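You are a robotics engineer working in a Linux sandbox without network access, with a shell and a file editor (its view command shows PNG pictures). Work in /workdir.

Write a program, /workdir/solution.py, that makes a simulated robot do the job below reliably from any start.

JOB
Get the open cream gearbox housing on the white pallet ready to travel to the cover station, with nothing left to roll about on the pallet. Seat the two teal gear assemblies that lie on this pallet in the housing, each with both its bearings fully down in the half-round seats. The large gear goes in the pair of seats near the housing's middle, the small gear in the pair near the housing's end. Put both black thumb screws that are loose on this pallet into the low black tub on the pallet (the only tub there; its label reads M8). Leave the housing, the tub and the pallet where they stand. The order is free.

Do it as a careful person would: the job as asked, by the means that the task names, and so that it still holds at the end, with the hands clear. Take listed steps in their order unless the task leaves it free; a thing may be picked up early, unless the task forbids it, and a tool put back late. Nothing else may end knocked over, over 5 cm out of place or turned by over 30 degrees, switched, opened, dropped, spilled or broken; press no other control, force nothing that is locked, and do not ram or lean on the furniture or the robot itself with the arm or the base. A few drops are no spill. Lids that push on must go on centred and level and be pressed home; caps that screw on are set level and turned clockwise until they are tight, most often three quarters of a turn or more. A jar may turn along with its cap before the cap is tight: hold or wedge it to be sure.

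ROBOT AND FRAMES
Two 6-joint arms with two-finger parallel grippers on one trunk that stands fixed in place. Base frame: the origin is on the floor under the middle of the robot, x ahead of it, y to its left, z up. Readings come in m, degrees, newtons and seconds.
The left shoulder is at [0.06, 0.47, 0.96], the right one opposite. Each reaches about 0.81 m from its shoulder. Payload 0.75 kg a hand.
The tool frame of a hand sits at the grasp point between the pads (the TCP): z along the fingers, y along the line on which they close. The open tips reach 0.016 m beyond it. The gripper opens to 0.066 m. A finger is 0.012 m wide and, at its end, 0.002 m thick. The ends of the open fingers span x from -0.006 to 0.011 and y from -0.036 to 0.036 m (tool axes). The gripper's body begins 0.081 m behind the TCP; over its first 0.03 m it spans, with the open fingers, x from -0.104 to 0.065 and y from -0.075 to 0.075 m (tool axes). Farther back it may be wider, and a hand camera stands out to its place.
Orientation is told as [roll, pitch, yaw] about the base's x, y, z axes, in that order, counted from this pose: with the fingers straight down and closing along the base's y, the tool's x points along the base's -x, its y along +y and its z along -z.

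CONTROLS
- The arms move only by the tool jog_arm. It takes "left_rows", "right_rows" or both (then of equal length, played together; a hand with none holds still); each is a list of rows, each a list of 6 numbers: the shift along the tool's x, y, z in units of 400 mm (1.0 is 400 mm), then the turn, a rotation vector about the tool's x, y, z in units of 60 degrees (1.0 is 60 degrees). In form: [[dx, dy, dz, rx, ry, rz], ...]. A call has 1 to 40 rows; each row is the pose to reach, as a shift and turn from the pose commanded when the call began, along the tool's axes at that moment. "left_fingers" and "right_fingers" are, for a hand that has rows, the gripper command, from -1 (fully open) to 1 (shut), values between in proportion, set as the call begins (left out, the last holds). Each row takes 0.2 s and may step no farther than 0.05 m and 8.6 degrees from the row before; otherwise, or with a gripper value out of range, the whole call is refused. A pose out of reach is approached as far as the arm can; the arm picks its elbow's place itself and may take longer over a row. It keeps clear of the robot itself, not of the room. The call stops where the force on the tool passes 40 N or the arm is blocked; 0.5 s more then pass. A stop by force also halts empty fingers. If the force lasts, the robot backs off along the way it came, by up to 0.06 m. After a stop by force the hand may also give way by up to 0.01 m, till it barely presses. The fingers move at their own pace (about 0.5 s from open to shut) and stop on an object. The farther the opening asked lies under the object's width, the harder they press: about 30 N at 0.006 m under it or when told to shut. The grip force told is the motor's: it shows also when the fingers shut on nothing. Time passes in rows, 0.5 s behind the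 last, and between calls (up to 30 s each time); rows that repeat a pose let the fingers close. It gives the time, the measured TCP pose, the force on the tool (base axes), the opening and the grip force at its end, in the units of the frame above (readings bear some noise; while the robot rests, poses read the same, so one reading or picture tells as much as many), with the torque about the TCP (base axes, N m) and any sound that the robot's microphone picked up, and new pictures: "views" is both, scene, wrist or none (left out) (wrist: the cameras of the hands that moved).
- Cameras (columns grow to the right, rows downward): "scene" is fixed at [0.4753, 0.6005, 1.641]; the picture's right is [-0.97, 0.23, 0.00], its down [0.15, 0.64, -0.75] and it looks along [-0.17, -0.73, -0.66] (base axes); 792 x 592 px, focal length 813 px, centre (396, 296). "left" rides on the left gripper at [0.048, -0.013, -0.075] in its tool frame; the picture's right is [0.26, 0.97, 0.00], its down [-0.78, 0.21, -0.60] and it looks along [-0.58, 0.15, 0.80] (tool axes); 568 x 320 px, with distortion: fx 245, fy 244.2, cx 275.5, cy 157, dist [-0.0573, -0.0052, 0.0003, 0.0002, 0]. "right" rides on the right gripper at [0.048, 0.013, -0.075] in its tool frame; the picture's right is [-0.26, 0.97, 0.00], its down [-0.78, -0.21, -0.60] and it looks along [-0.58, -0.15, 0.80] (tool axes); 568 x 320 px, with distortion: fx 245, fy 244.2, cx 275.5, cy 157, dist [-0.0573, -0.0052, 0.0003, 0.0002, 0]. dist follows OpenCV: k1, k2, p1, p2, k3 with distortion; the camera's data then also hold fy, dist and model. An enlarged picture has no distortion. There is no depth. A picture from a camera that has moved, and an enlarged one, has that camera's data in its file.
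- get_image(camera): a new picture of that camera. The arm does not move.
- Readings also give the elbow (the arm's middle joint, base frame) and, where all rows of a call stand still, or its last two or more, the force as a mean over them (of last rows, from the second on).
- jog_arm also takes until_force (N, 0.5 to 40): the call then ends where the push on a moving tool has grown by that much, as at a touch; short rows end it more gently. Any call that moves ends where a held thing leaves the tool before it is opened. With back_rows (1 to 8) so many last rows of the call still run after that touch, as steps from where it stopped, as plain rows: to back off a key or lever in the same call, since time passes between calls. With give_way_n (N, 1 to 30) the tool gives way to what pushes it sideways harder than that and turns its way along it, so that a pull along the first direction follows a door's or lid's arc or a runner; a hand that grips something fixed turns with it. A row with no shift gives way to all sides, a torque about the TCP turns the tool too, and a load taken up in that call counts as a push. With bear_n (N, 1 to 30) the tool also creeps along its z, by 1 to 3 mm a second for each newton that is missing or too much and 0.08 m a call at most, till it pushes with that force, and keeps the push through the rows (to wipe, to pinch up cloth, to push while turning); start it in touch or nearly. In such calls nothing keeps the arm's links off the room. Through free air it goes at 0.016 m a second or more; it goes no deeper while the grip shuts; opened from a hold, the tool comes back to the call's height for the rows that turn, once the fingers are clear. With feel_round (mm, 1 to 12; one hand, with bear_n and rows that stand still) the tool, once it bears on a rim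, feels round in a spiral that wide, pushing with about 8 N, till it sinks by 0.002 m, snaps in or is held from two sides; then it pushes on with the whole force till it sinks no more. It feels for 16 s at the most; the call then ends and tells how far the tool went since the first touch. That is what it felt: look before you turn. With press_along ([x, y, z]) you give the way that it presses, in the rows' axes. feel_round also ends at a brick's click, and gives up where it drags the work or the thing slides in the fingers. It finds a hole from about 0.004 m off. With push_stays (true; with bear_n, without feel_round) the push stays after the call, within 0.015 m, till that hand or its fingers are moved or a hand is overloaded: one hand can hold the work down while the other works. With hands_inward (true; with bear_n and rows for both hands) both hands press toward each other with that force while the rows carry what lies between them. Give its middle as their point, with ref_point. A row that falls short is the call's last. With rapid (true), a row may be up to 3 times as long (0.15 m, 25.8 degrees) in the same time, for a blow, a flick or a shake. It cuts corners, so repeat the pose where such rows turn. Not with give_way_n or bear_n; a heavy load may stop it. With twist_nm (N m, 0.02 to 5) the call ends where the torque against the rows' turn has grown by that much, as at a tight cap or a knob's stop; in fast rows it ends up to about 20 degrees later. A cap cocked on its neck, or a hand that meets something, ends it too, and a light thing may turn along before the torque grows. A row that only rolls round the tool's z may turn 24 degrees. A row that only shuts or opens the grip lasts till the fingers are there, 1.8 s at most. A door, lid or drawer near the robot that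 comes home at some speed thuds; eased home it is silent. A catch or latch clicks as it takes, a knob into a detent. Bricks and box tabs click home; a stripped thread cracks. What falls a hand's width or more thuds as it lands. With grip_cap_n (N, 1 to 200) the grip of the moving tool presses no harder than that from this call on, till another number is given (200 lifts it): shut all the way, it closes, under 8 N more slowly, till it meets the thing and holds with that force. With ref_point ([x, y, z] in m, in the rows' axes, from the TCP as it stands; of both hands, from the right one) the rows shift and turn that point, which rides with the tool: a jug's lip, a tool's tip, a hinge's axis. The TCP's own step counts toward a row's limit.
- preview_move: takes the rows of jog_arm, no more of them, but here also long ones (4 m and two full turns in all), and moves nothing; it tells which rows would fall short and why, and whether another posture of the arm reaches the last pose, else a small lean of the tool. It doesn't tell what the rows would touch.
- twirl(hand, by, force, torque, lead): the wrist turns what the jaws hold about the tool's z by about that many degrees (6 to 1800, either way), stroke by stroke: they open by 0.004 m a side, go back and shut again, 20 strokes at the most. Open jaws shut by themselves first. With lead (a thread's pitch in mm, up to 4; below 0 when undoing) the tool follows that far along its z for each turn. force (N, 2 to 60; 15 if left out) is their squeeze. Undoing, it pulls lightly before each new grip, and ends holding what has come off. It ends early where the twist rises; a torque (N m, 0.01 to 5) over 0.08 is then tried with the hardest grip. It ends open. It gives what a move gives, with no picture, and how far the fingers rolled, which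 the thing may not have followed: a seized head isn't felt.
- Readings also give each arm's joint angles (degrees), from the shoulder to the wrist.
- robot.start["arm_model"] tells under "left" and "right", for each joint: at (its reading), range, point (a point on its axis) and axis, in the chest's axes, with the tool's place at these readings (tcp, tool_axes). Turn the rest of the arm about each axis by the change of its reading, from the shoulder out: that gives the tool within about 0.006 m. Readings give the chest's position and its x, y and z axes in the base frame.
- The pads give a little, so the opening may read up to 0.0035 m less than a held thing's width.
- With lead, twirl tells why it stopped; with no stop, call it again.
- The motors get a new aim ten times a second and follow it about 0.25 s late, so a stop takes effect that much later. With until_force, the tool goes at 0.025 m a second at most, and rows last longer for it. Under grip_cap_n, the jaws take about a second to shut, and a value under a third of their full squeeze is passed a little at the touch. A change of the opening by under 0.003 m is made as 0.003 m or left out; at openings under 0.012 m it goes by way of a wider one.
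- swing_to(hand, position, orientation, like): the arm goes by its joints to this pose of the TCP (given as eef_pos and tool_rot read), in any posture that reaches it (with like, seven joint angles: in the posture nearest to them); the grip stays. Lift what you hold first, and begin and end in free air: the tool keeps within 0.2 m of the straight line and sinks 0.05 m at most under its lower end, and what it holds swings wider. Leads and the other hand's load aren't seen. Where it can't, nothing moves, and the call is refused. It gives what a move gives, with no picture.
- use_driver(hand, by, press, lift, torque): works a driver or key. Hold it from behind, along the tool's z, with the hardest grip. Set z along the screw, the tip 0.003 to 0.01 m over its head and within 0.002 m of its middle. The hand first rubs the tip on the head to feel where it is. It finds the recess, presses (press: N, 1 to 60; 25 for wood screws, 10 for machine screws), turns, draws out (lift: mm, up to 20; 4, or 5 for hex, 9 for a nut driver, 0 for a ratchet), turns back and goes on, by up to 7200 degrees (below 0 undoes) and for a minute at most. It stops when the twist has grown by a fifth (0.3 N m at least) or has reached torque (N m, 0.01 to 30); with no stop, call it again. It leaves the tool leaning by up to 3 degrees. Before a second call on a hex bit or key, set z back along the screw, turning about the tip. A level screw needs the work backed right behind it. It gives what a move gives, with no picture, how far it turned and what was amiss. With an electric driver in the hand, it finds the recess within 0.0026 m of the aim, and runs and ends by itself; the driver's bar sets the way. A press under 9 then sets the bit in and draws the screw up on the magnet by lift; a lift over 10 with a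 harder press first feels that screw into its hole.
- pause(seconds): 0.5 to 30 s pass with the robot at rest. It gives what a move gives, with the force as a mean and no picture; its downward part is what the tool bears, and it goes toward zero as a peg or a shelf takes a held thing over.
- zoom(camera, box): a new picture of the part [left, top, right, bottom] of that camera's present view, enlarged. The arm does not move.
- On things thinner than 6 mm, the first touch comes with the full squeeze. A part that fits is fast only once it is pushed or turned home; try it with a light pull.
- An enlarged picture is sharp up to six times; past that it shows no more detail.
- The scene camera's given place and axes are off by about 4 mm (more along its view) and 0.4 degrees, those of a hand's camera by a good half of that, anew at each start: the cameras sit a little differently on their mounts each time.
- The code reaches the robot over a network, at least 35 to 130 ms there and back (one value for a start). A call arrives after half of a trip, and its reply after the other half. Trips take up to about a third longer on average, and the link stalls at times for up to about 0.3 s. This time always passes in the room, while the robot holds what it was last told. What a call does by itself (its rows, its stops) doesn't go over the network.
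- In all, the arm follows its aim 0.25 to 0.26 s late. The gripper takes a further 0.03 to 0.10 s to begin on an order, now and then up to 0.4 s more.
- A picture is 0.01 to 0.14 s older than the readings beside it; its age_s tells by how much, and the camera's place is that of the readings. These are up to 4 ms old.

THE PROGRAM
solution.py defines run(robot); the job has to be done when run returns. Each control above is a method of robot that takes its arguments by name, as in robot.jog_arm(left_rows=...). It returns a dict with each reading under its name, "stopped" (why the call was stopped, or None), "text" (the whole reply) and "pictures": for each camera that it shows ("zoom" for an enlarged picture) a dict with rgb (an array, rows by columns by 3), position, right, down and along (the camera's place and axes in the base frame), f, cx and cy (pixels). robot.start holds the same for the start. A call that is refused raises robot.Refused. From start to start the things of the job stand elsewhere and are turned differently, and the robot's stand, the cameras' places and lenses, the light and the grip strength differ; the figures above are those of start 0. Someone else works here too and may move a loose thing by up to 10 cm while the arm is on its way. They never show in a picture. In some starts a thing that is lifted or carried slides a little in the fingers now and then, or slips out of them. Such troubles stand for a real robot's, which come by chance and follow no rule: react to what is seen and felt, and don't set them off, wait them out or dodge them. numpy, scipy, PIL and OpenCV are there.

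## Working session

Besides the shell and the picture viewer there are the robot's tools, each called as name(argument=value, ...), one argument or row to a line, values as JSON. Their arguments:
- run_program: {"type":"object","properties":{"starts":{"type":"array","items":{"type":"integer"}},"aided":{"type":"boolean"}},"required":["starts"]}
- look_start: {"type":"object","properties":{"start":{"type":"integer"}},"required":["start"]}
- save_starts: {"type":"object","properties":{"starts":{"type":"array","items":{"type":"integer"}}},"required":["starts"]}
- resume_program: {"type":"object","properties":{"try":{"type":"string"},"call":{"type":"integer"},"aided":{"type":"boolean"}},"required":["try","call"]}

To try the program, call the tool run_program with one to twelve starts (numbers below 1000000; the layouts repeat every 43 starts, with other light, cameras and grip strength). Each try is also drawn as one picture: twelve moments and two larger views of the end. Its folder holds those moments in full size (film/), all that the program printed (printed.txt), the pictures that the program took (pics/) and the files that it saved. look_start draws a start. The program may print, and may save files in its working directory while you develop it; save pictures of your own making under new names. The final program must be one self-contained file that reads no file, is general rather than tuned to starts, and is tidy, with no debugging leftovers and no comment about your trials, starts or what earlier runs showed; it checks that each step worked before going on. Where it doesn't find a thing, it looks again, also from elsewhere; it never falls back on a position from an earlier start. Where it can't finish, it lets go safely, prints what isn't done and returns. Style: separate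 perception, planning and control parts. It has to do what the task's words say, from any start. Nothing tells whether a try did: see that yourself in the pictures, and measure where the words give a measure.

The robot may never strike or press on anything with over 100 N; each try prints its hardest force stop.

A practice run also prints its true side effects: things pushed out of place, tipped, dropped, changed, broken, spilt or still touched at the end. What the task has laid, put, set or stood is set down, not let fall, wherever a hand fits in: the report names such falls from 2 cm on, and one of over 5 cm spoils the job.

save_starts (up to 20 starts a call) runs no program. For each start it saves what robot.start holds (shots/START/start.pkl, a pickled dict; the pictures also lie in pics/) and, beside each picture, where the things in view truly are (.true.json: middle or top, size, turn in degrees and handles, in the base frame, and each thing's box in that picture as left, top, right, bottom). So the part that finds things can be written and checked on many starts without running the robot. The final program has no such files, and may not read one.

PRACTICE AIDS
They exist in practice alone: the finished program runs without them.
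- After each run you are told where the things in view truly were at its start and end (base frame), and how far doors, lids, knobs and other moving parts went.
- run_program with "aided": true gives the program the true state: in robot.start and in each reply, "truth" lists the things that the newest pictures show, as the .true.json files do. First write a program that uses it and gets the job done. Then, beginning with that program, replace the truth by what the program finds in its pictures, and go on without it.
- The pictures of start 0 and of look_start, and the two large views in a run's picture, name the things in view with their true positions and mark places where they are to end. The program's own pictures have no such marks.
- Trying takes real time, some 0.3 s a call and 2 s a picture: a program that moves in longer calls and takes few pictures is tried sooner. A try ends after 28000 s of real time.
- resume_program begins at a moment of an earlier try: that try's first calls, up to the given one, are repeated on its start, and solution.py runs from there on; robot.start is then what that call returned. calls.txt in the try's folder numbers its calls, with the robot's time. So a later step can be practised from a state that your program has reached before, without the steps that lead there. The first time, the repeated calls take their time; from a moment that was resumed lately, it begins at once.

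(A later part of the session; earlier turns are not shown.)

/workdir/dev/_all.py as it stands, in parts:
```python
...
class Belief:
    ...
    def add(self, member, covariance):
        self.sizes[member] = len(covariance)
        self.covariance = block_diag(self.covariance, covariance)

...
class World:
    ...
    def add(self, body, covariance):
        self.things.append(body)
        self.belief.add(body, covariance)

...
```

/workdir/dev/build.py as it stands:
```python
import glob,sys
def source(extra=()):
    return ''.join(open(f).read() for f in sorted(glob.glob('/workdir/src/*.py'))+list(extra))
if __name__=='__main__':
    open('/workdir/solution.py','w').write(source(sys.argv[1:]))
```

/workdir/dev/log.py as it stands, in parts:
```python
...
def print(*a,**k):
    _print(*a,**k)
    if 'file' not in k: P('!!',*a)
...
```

```bash
cd /workdir && cat src/f_job.py; cat dev/log.py dev/aid.py
```

```text
# ======================================================================================
# The job
# ======================================================================================

SAG = 0.25 * DEG  # about what the weight of a gear may bend a joint by


class Job:
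    """Takes stock of the pallet, moves one thing, and so on until nothing is left to do."""
    MOST_STEPS = 14
    MOST_VANTAGES = 6

    def __init__(self, robot):
        self.robot, self.world = robot, World()
        self.hands = [Hand(robot, name) for name in ("left", "right")]
        self.last_look = {hand: hand.reported for hand in self.hands}
        self.scene_offset = Offset()
        for offset in [self.scene_offset] + [hand.arm.offset for hand in self.hands]:
            self.world.belief.add(offset, offset.PRIOR)
        self.upset = False  # whether a setback may have left something fallen over
        self.reconsidered = False

    # ---- Looking

    def look(self, hand, sag=0.0):
        """Look through the hand's camera; returns the things seen, with the hand's load if it shows."""
        view, seen = hand.view(), []
        self.world.belief.loosen([hand.arm.offset], HandOffset.drift(remoteness(self.last_look[hand], hand.reported), sag))
        self.last_look[hand] = hand.reported
        pose = fit_held(view, hand.held, hand.tool, Bulk(hand.gap).screens(hand.tool)) if hand.load else None
        if pose is not None:
            hand.load.pose = inverse(hand.tool) @ pose
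            seen.append(hand.load)
        self.world.regain(view, hand.screens)
        return seen + self.world.observe(view, hand.screens)

    def scene_view(self):
        """A picture from the scene camera, enlarged on the pallet once its place is known."""
        view = View.of(self.robot.get_image(camera="scene")["pictures"]["scene"])
        if self.world.pallet:
            corners = np.stack(grid((-0.2, 0.2), (-0.185, 0.185), (0.0, 0.07)), axis=1)
            pixels = np.clip(view.project(apply(self.world.pallet.pose, corners)), 0, view.size)
            box = [int(edge) for edge in (*pixels.min(axis=0), *pixels.max(axis=0))]
            view = View.of(self.robot.zoom(camera="scene", box=box)["pictures"]["zoom"])
        return view.mount(self.scene_offset, view.pose, np.eye(4))

    def take_stock(self):
        """Find everything anew with the scene camera, and what that does not show with the hands' cameras."""
        world = self.world
        self.park()
        if world.pallet is None:
            world.locate(self.scene_view(), [])
        world.stir()
        world.doubted = {body for body in world.things if body.shape is not SCREW}
        view = self.scene_view()
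        world.backdrop = world.backdrop or view
        if world.one(HOUSING) in world.observe(view, []):
            world.find_pallet(view, [])
        for screw in world.all(SCREW):
            if vanished(view, screw, world.others(screw)):
                world.remove(screw)
        world.hints = []
        world.survey(view, [], self.upset)
        if world.screws_in_tub and not world.find(view, [], SCREW):
            world.find(view, [], SCREW, fallen=True)
        if world.missing():
            self.look_around(view)

    def look_around(self, scene):
        """Look from the places that show most of what has not been seen yet, or not clearly, until nothing is missing."""
        world = self.world
        ground = world.pallet or world.one(HOUSING) or Body(PALLET, pose_of(world.WORKSPACE))
        middle = ground.position * (1, 1, 0) + PALLET_TOP * Z
        spots = middle + PALLET.spots(25 * MM, 8 * MM) + 20 * MM * Z
        weights, heeded = np.where(in_sight(scene, spots, world.things), 0.25, 1.0), []
        for attempt in range(self.MOST_VANTAGES):
            for hint in world.hints:
                if all(norm(hint - other) > 25 * MM for other in heeded):
                    heeded.append(hint)
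                    cloud = hint + np.stack(grid((-15, 0, 15), (-15, 0, 15), (-15, 0)), axis=1) * MM
                    spots, weights = np.vstack([spots, cloud]), np.append(weights, np.full(len(cloud), 3 * weights.sum() / len(cloud)))
            (tool, _), hand = max(((plan_vantage(hand.arm, hand.lens, middle, spots, weights, world.things), hand) for hand in self.hands),
                                  key=lambda option: option[0][1])
            self.park(but=hand)
            self.travel(hand, tool, FULL_GAP)
            self.look(hand)
            world.survey(hand.last_view, hand.screens, self.upset or attempt > 2)
            if not world.missing():
                return
            weights *= np.where(in_sight(hand.last_view, spots, hand.screens + world.things), 0.25, 1.0)

    def inspect(self, hand, near, bodies, tries=2):
        """Look at the bodies from above a pose, and if need be from another place; True if all were seen."""
        tools = plan_viewpoints(hand.arm, hand.lens, hand.bulk, near, bodies, self.world.things)
        for tool in tools[:1] + [tool for tool in tools if remoteness(tool, tools[0]) > 45 * MM][:tries - 1]:
            self.travel(hand, tool)
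            if set(bodies) <= set(self.look(hand)):
                return True
        return False

    # ---- Moving

    def travel(self, hand, goal, opening=None):
        """An empty hand keeps above where things may have been moved to; a load is carried low."""
        far = norm(hand.miss(goal)) > 70 * MM
        lowest = PALLET_TOP + 0.13 if hand.load is None and norm(hand.miss(goal)[:2]) > 0.15 else 0.0
        points = Bulk(opening or hand.gap, hand.load).points
        corners = plan_route(hand.arm, hand.tool, hand.arm.within_reach(goal), points, self.world.things, lowest)
        hand.go(corners, 22 * MM if far else 9 * MM, opening)

    def withdraw(self, hand, distance):
        """Draw the hand straight up or back along its fingers, whichever leaves more room."""
        ways = hand.arm.raised(hand.tool, distance), backed(hand.tool, distance)
        rooms = [clearance(apply(tool, hand.bulk.points), self.world.things) for tool in ways]
        hand.settle(ways[int(rooms[0] < min(rooms[1], 10 * MM))], (5, 5, 4), 3)

    def park(self, but=None):
        """Draw the hands back, out of each other's way and out of the scene camera's."""
        for hand in self.hands:
            goal = hand.arm.posed(hand.arm.shoulder + [0.16, np.sign(hand.arm.shoulder[1]) * 0.12, 0.17])
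            if hand is not but and norm(hand.miss(goal)) > 30 * MM:
                self.travel(hand, goal)
                hand.confirm_aim()

    # ---- Taking and putting

    def take(self, hand, body, grip):
        def in_view():
            self.world.belief.loosen([body], spread_of((1.5, 1.5, 0), (0, 0, 10 if body.shape is SCREW else 1)))
            return body in self.look(hand)

        self.inspect(hand, grip.tool, [self.world.one(HOUSING)], tries=1)
        sighted = False
        for back, last in ((75 * MM, False), (35 * MM, True)):
            self.travel(hand, backed(grip.tool, back), grip.opening)
            if in_view():
                sighted = True
            elif (last and not sighted) or not coloured(hand.last_view, body, hand.screens):  # dark on dark, outlines fade
                self.world.dismiss(body)
                self.world.survey(hand.last_view, hand.screens, fallen=True)
                raise Setback(f"the {body.shape.name} is not where it was")
            grip = plan_grip(hand.arm, body, self.world.others(body), hand.tool)
            if grip is None:
                raise Setback(f"there is no room to take the {body.shape.name}")
        if norm(hand.miss(backed(grip.tool, 35 * MM))) > 14 * MM:
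            self.travel(hand, backed(grip.tool, 35 * MM), grip.opening)
        hand.go([backed(grip.tool, 7 * MM)], opening=grip.opening)
        hand.settle(grip.tool, (2, 2, 2.5), 3)
        relative = inverse(body.pose) @ grip.tool
        in_view()
        hand.settle(body.pose @ relative, (2.5, 2.5, 3), 2)
        hand.set_fingers(0)
        self.world.remove(body)
        if not -4.5 * MM < hand.gap - width_between_fingers(body.shape, grip.hold) < 1.5 * MM:
            hand.set_fingers(grip.opening)
            raise Setback(f"the fingers did not shut squarely on the {body.shape.name}")
        hand.load = Body(body.shape, inverse(hand.tool) @ body.pose @ relative @ grip.hold)
        self.look(hand)
        body.pose = hand.held.pose
        self.withdraw(hand, 28 * MM)
        self.look(hand, SAG * (body.shape in GEARS))

    def let_go(self, hand, opening):
        hand.load = None
        hand.set_fingers(opening)
        hand.rise(14 * MM)

    def plan_rest(self, hand, place, present=None):
        rest = place.plan(hand.arm, hand.load.shape, hand.load.pose, self.world.things, present)
        if rest is None:
            raise Setback(f"there is no room to set the {hand.load.shape.name} down")
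        return rest

    def arrived(self, hand, berth, above):
        """Whether the load is seen to be in the berth, or no higher than this above it."""
        self.world.stir()
        seen = self.look(hand)
        return (hand.load in seen or hand.load.shape is SCREW) and berth.holds(hand.held, 7 * MM, above)

    def lower(self, hand, berth, rest):
        """Bring the load down into the berth, checking half way that it has not caught; True if it got there."""
        hand.settle(shifted(rest, 30 * MM * Z), (0.8, 2, 3), 5)
        hand.wriggle(shifted(rest, 10 * MM * Z), (0.8, 2, 3), 2.5 * MM)
        if not self.arrived(hand, berth, 18 * MM):
            return False
        rest = shifted(rest, berth.pose[:3, 3] - apply(rest, hand.focus))
        for _ in range(3):
            hand.settle(rest, (2, 2, 2.5), 1)
            if hand.miss(rest)[2] < -9 * MM:
                break
        return self.arrived(hand, berth, 5 * MM)

    def set_down(self, hand, berth):
        shape, rest = hand.load.shape, self.plan_rest(hand, berth)
        for _ in range(4):
            self.travel(hand, hand.arm.raised(rest.tool, 40 * MM))
            self.look(hand)
            rest = self.plan_rest(hand, berth, hand.tool)
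            if self.lower(hand, berth, rest.tool):
                break
            hand.rise(40 * MM + berth.pose[2, 3] - hand.held.position[2])
            self.look(hand)
            rest = self.plan_rest(hand, berth, hand.tool)
            self.inspect(hand, rest.tool, [berth.anchor])
        else:
            raise Setback(f"the {shape.name} would not go down")
        body = hand.held
        self.world.add(body, spread_of(4, 4))
        self.let_go(hand, rest.opening)
        self.travel(hand, backed(hand.tool, 30 * MM))
        hand.set_fingers(FULL_GAP)
        self.look(hand, SAG * (shape in GEARS))
        self.inspect(hand, rest.tool, [body, berth.anchor])

    def put_in_tub(self, hand, floor):
        """A hand that has sunk a little too deep is left there, as it might jump when raised."""
        rest = self.plan_rest(hand, floor, hand.tool)
        self.travel(hand, hand.arm.raised(rest.tool, 35 * MM))
        self.look(hand)
        rest = self.plan_rest(hand, floor, hand.tool)
        hand.go([hand.arm.raised(rest.tool, 12 * MM)])
        for _ in range(5):
            hand.settle(shifted(rest.tool, -np.clip(hand.miss(rest.tool)[2], 0, 5 * MM) * Z), (3, 3, 2.5), 1)
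        if not floor.is_close_below(hand.held):
            raise Setback("the thumb screw did not get down into the tub")
        self.let_go(hand, rest.opening)
        self.world.screws_in_tub += 1
        self.travel(hand, backed(hand.tool, 40 * MM))

    def put(self, hand, place):
        for _ in range(2):
            if self.inspect(hand, self.plan_rest(hand, place).tool, [place.anchor]):
                (self.set_down if isinstance(place, Berth) else self.put_in_tub)(hand, place)
                return
            self.world.doubted.add(place.anchor)
            self.world.survey(self.scene_view(), [], fallen=False)
            self.world.survey(hand.last_view, hand.screens, fallen=False)
        raise Setback(f"the {place.anchor.shape.name} is not where it was")

    def put_back(self, hand, berth):
        """Set the load down where it came from or, failing that, straight below the hand."""
        try:
            self.set_down(hand, berth)
        except Setback as setback:
            self.note(setback)
        if hand.load:
            try:
                hand.sink()
            finally:
                self.let_go(hand, hand.gap + 14 * MM)

    def carry_out(self, transfer):
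        hand = next(hand for hand in self.hands if hand.arm is transfer.arm)
        self.park(but=hand)
        try:
            self.take(hand, transfer.body, transfer.grip)
            self.put(hand, transfer.place)
        except Setback as setback:
            self.note(setback)
            hand.arm.setbacks[transfer.body.shape] += 1
            if hand.load:
                self.put_back(hand, berth_at(transfer.body.pose, self.world.one(HOUSING)))
            else:
                self.withdraw(hand, 40 * MM)

    def note(self, setback):
        print(f"Setback: {setback}.")
        self.upset = True

    # ---- What is left to do

    def loose_gears(self):
        housing = self.world.one(HOUSING)
        return [gear for shape in GEARS for gear in self.world.all(shape) if not seat_of(housing, shape).holds(gear)]

    def next_transfer(self):
        """Screws come first, while one that falls into the housing can still be fetched out."""
        arms, world = [hand.arm for hand in self.hands], self.world
        housing, tub = world.one(HOUSING), world.one(TUB)
        if not (housing and world.pallet):
            return None
        transfers = [plan_transfer(arms, screw, Floor(tub), screw_stopovers(world.pallet, housing, world.others(screw)), world.others(screw))
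                     for screw in world.all(SCREW) if tub]
        if not any(transfer.cost < 40 for transfer in transfers):
            transfers += plan_seating(arms, housing, self.loose_gears(), world.things)
        return min((transfer for transfer in transfers if np.isfinite(transfer.cost)), key=lambda transfer: transfer.cost, default=None)

    def undone(self):
        world = self.world
        return ([f"a {shape.name} was not found" for shape in world.missing()]
                + [f"the {gear.shape.name} is not in its seats" for gear in (self.loose_gears() if world.one(HOUSING) else [])]
                + ["a thumb screw is not in the tub" for _ in world.all(SCREW)])

    def reconsider(self):
        """Screws that no hand can take may have been misjudged, so they are searched for once more; False if there are none."""
        screws = [] if self.reconsidered else self.world.all(SCREW)
        for screw in screws:
            self.world.dismiss(screw)
        self.reconsidered = True
        return bool(screws)

    def work(self):
        for steps_left in range(self.MOST_STEPS, -1, -1):
            try:
                self.take_stock()
                transfer = self.next_transfer() if steps_left else None
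                if transfer:
                    self.carry_out(transfer)
                elif not (steps_left and self.reconsider()):
                    self.park()
                    break
            except Setback as setback:
                self.note(setback)
        print("Not done: " + "; ".join(self.undone()) + "." if self.undone() else "Both gears are seated, and both screws are in the tub.")


def run(robot):
    Job(robot).work()


# ---------------- dev logging
import pickle, time
np.set_printoptions(precision=1,suppress=True,linewidth=200)
S6=np.array([1000]*3+[1/DEG]*3); REC=[]; MOVES=[]; ST={'n':0,'truth':{},'t':0,'calls':0,'pic':0}
def P(*a):
    with open('log.txt','a') as f: print(*a,file=f)
_print=print
def print(*a,**k):
    _print(*a,**k)
    if 'file' not in k: P('!!',*a)
def _wrap(cls,name,after=None,before=None):
    f=getattr(cls,name)
    def g(self,*a,**k):
        b=before(self,*a,**k) if before else None
        r=f(self,*a,**k)
        if after: after(self,r,b,*a,**k)
        return r
    setattr(cls,name,g)
def _rd(self,r,b,reply):
    ST['t']=reply['time_s']; ST['reply']=reply; ST['calls']+=1
    if reply.get('stopped'): P('  STOP',reply['stopped'][11:18],reply['stopped'][31:90].replace('the force on the tool passed its limit','force')[:30],'spare %.0f'%(1000*self.arm.spare(self.tool)) if hasattr(self,'reported') else ''); open('stop.txt','a').write(reply['text']+'\n\n')
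    if ST['t']>1000: raise RuntimeError('dev time cap')
_wrap(Hand,'_read',_rd)
def _mv(self,r,b,poses,opening):
    MOVES.append((self.name,b[0],self.arm.offset.reported(poses[-1]),self.reported,b[1],self.aim,self.friction.learnt.copy(),len(poses),self.load and self.load.shape.name,r,np.append(ST['reply'][self.name+'_ft_force'],ST['reply'][self.name+'_torque'])))
    P('  mv%3d'%len(poses),'miss',-self.miss(poses[-1])*1000,'%.1fdeg'%(norm(difference(self.tool,poses[-1])[3:])/DEG),'|F|%2.0f'%norm(np.array(ST['reply'][self.name+'_ft_force'])),'sp%.0f'%(1000*self.arm.spare(self.tool)),'gap %.1f'%(self.gap*1000))
_wrap(Hand,'_follow',_mv,lambda self,*a:(self.reported,self.aim))
def _st(self,r,b,goal,tol,*a):
    if min(tol)<3: P('  settled',-self.miss(goal)*1000,tol)
_wrap(Hand,'settle',_st)
def _vw(self,r,b): ST['view']=r; ST['fits']=[]
_wrap(Hand,'view',_vw)
_conv=convincing
def convincing(fit,body,cov):
    r=_conv(fit,body,cov)
    if fit is not None and 'fits' in ST: ST['fits'].append((body,fit,r,difference(body.pose,fit.pose)))
    return r
def annotate(v,bodies,screens,text,scale=1.5):
    im=cv2.resize(v.rgb[...,::-1],None,fx=scale,fy=scale)
    for b in bodies:
        e=visible_edges(v,b,screens+[o for o in bodies if o is not b])
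        if len(e):
            px,n,off,st=match_edges(v,b.pose,e,2)
            for p,o,t in zip(px,off,st):
                if abs(p).max()<5000: cv2.circle(im,tuple(int(x) for x in ((p+.5)*scale-.5)*16),16,(0,200,0) if t>.25 and abs(o)<1 else (0,0,255),-1,cv2.LINE_AA,4)
    cv2.putText(im,'%d %s'%(ST['n'],text),(4,18),0,.6,(0,255,255),2); cv2.imwrite('v%02d.jpg'%ST['n'],im); ST['n']+=1
def _lk(self,seen,b,hand,*a,**k):
    v=ST['view']; last={}
    for body,fit,ok,d in ST['fits']:
        key=body if body in self.world.things else 'load'
        if key!='load' or key not in last or (ok,fit.evidence)>(last[key][2],last[key][1].evidence): last[key]=(body,fit,ok,d)
        ST['swung']=sum(b not in self.world.things for b,*_ in ST['fits'])>1
    msg=' | '.join('%s%s%s %.2f/%d %s'%('' if ok else '-','*'*(key=='load')*(1+ST['swung']),body.shape.name[:5],fit.share,fit.count,d[:3]*1000) for key,(body,fit,ok,d) in last.items())
    tr=''
    if hand.load and hand.load.shape in GEARS and ST.get('truth'):
        T={x.shape:x for x in _bodies(ST['truth'])}
        if HOUSING in T: ST['H']=T[HOUSING]
        if hand.load.shape in T and 'H' in ST: tr='err %s'%((apply(inverse(self.world.one(HOUSING).pose),hand.held.position)-apply(inverse(T.get(HOUSING,ST['H']).pose),T[hand.load.shape].position))*1000)
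    P('look',ST['n'],'t%.0f'%ST['t'],msg,' off',difference(hand.reported,hand.tool)*S6,tr,'%.1fs'%(time.process_time()-b))
    REC.append(dict(n=ST['n'],hand=hand.name,reported=hand.reported,gap=hand.gap,offset=hand.arm.offset.values.copy(),cov=self.world.belief.covariance[self.world.belief.slot(hand.arm.offset)][:,self.world.belief.slot(hand.arm.offset)],
        load=hand.load and (hand.load.shape.name,hand.load.pose),things=[(t.shape.name,t.pose,t in seen) for t in self.world.things],cam=v.pose,rgb=cv2.imencode('.png',v.rgb)[1],focal=v.focal,centre=v.centre))
    annotate(v,self.world.things+([hand.held] if hand.load else []),Bulk(hand.gap).screens(hand.tool),ST.get('step',''))
_wrap(Job,'look',_lk,lambda *a,**k:time.process_time())
def _step(name):
    def f(self,hand,what,*a):
        ST['step']=name+' '+(hand.load or what).shape.name; P('==',ST['step'],hand.name,'t%.0f'%ST['t'])
    _wrap(Job,name,None,f)
for _n in('take','put','set_down','put_back'): _step(_n)
def _pr(self,g,b,hand,place,*a):
    P('  rest %.1f'%g.cost,hand.arm.attitude(g.tool)[3:]/DEG,(g.tool@g.hold)[:3,3]*1000,'sp%.0f'%(1000*hand.arm.spare(g.tool)),place.misses(hand.held).ravel()*1000 if isinstance(place,Berth) else '')
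_wrap(Job,'plan_rest',_pr)
def _hl(self,r,b,body,aside=.005,above=.004):
    m=self.misses(body)
    if abs(m).max()<.04 and aside<.02: P('  bearings',body.shape.name[:5],m.ravel()*1000,r)
_wrap(Berth,'holds',_hl)
def _fd(self,r,b,view,screens,shape,fallen=False):
    R=ST.pop('found',[]); P('find',shape.name,'fallen'*fallen,r,' '.join('%.2f/%d'%(f.share,f.count) for _,f in R[:3]),self.things[-1].position*1000 if r else '','%.1fs'%(time.process_time()-b))
_wrap(World,'find',_fd,lambda *a,**k:time.process_time())
_search=search
def search(*a):
    ST['found']=_search(*a); return ST['found']
def _sv(self,r,b): ST['scene']=r; ST['fits']=[]
_wrap(Job,'scene_view',_sv)
def _scene_log(self):
    v=ST.pop('scene',None)
    if v is None: return
    last={body:(fit,ok,d) for body,fit,ok,d in ST['fits']}
    P('scene',ST['n'],'t%.0f'%ST['t'],' | '.join('%s%s %.2f/%d %s'%('' if ok else '-',body.shape.name[:5],fit.share,fit.count,d[:3]*1000) for body,(fit,ok,d) in last.items()),'missing',[s.name for s in self.world.missing()])
    annotate(v,self.world.things+[self.world.pallet]*0,[],'scene',1)
_wrap(Job,'look_around',None,lambda self,*a:(_scene_log(self),ST.update(step='around')))
_wrap(Job,'take_stock',lambda self,r,b:_scene_log(self))
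_run=run
def run(robot):
    z=robot.zoom
    def zoom(**k):
        r=z(**k); ST['truth']=r.get('truth'); return r
    robot.zoom=zoom
    try: _run(robot)
    finally:
        pickle.dump((REC,MOVES),open('rec.pkl','wb')); P('end t%.0f calls %d cpu %.0f'%(ST['t'],ST['calls'],time.process_time()))
def _ca(self,r,b): P('  confirm',difference(b,self.reported)*S6,'lag',self.friction.lead/DEG,'t%.1f'%ST['t']); open('swing.txt','a').write(ST['reply']['text'][-300:]+'\n')
if hasattr(Hand,'confirm_aim'): _wrap(Hand,'confirm_aim',_ca,lambda self:self.reported)


# ---------------- aided survey
def _bodies(things):
    B=[]
    for t in things:
        n=t['name']
        if 'centre' not in t or t['centre'][1]<-.4 or 'yaw' not in t: continue
        c=np.array(t['centre']); y=t['yaw']*DEG
        if n=='gearbox housing': B.append(Body(HOUSING,flat_pose(c+[0,0,.039],y+np.pi)))
        if n=='large gear assembly': B.append(Body(LARGE_GEAR,flat_pose(c,y)))
        if n=='small gear assembly': B.append(Body(SMALL_GEAR,flat_pose(c,y+np.pi)))
        if n=='parts tub': B.append(Body(TUB,flat_pose(c-[0,0,.026],y)))
        if n=='thumb screw':
            B.append(Body(SCREW,pose_of(c+[0,0,.0115],SCREW.rests[0,:3,:3])))
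    return B
```

```bash
cd /workdir && python dev/build.py dev/log.py dev/aid.py && cat > /tmp/unused.py <<'E'
import ast,sys,re
sys.path.insert(0,'/workdir/dev')
from build import source
s=source(); t=ast.parse(s)
defs=set()
for n in ast.walk(t):
    if isinstance(n,(ast.FunctionDef,ast.ClassDef)): defs.add(n.name)
    if isinstance(n,ast.Name) and isinstance(n.ctx,ast.Store): defs.add(n.id)
    if isinstance(n,ast.Attribute) and isinstance(n.ctx,ast.Store): defs.add(n.attr)
    if isinstance(n,ast.alias): defs.add(n.asname or n.name)
    if isinstance(n,ast.arg): defs.add(n.arg)
loads=set()
for n in ast.walk(t):
    if isinstance(n,ast.Name) and isinstance(n.ctx,ast.Load): loads.add(n.id)
    if isinstance(n,ast.Attribute) and isinstance(n.ctx,ast.Load): loads.add(n.attr)
print(sorted(defs-loads))
# unused locals / args per function
for f in ast.walk(t):
    if isinstance(f,ast.FunctionDef):
        st={n.id for n in ast.walk(f) if isinstance(n,ast.Name) and isinstance(n.ctx,ast.Store)}|{a.arg for a in f.args.args}
        ld={n.id for n in ast.walk(f) if isinstance(n,ast.Name) and isinstance(n.ctx,ast.Load)}
        u=st-ld-{'_','self'}
        if u: print(f.name,f.lineno,u)
print(max(len(l) for l in s.splitlines()), sum(len(l)>140 for l in s.splitlines()))
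E
python /tmp/unused.py
```

```text
['_', '__getitem__', '__len__']
edges 212 {'eye'}
edges 268 {'eye'}
edges 473 {'eye'}
basis 839 {'reported'}
plan 1445 {'shape'}
149 7
```

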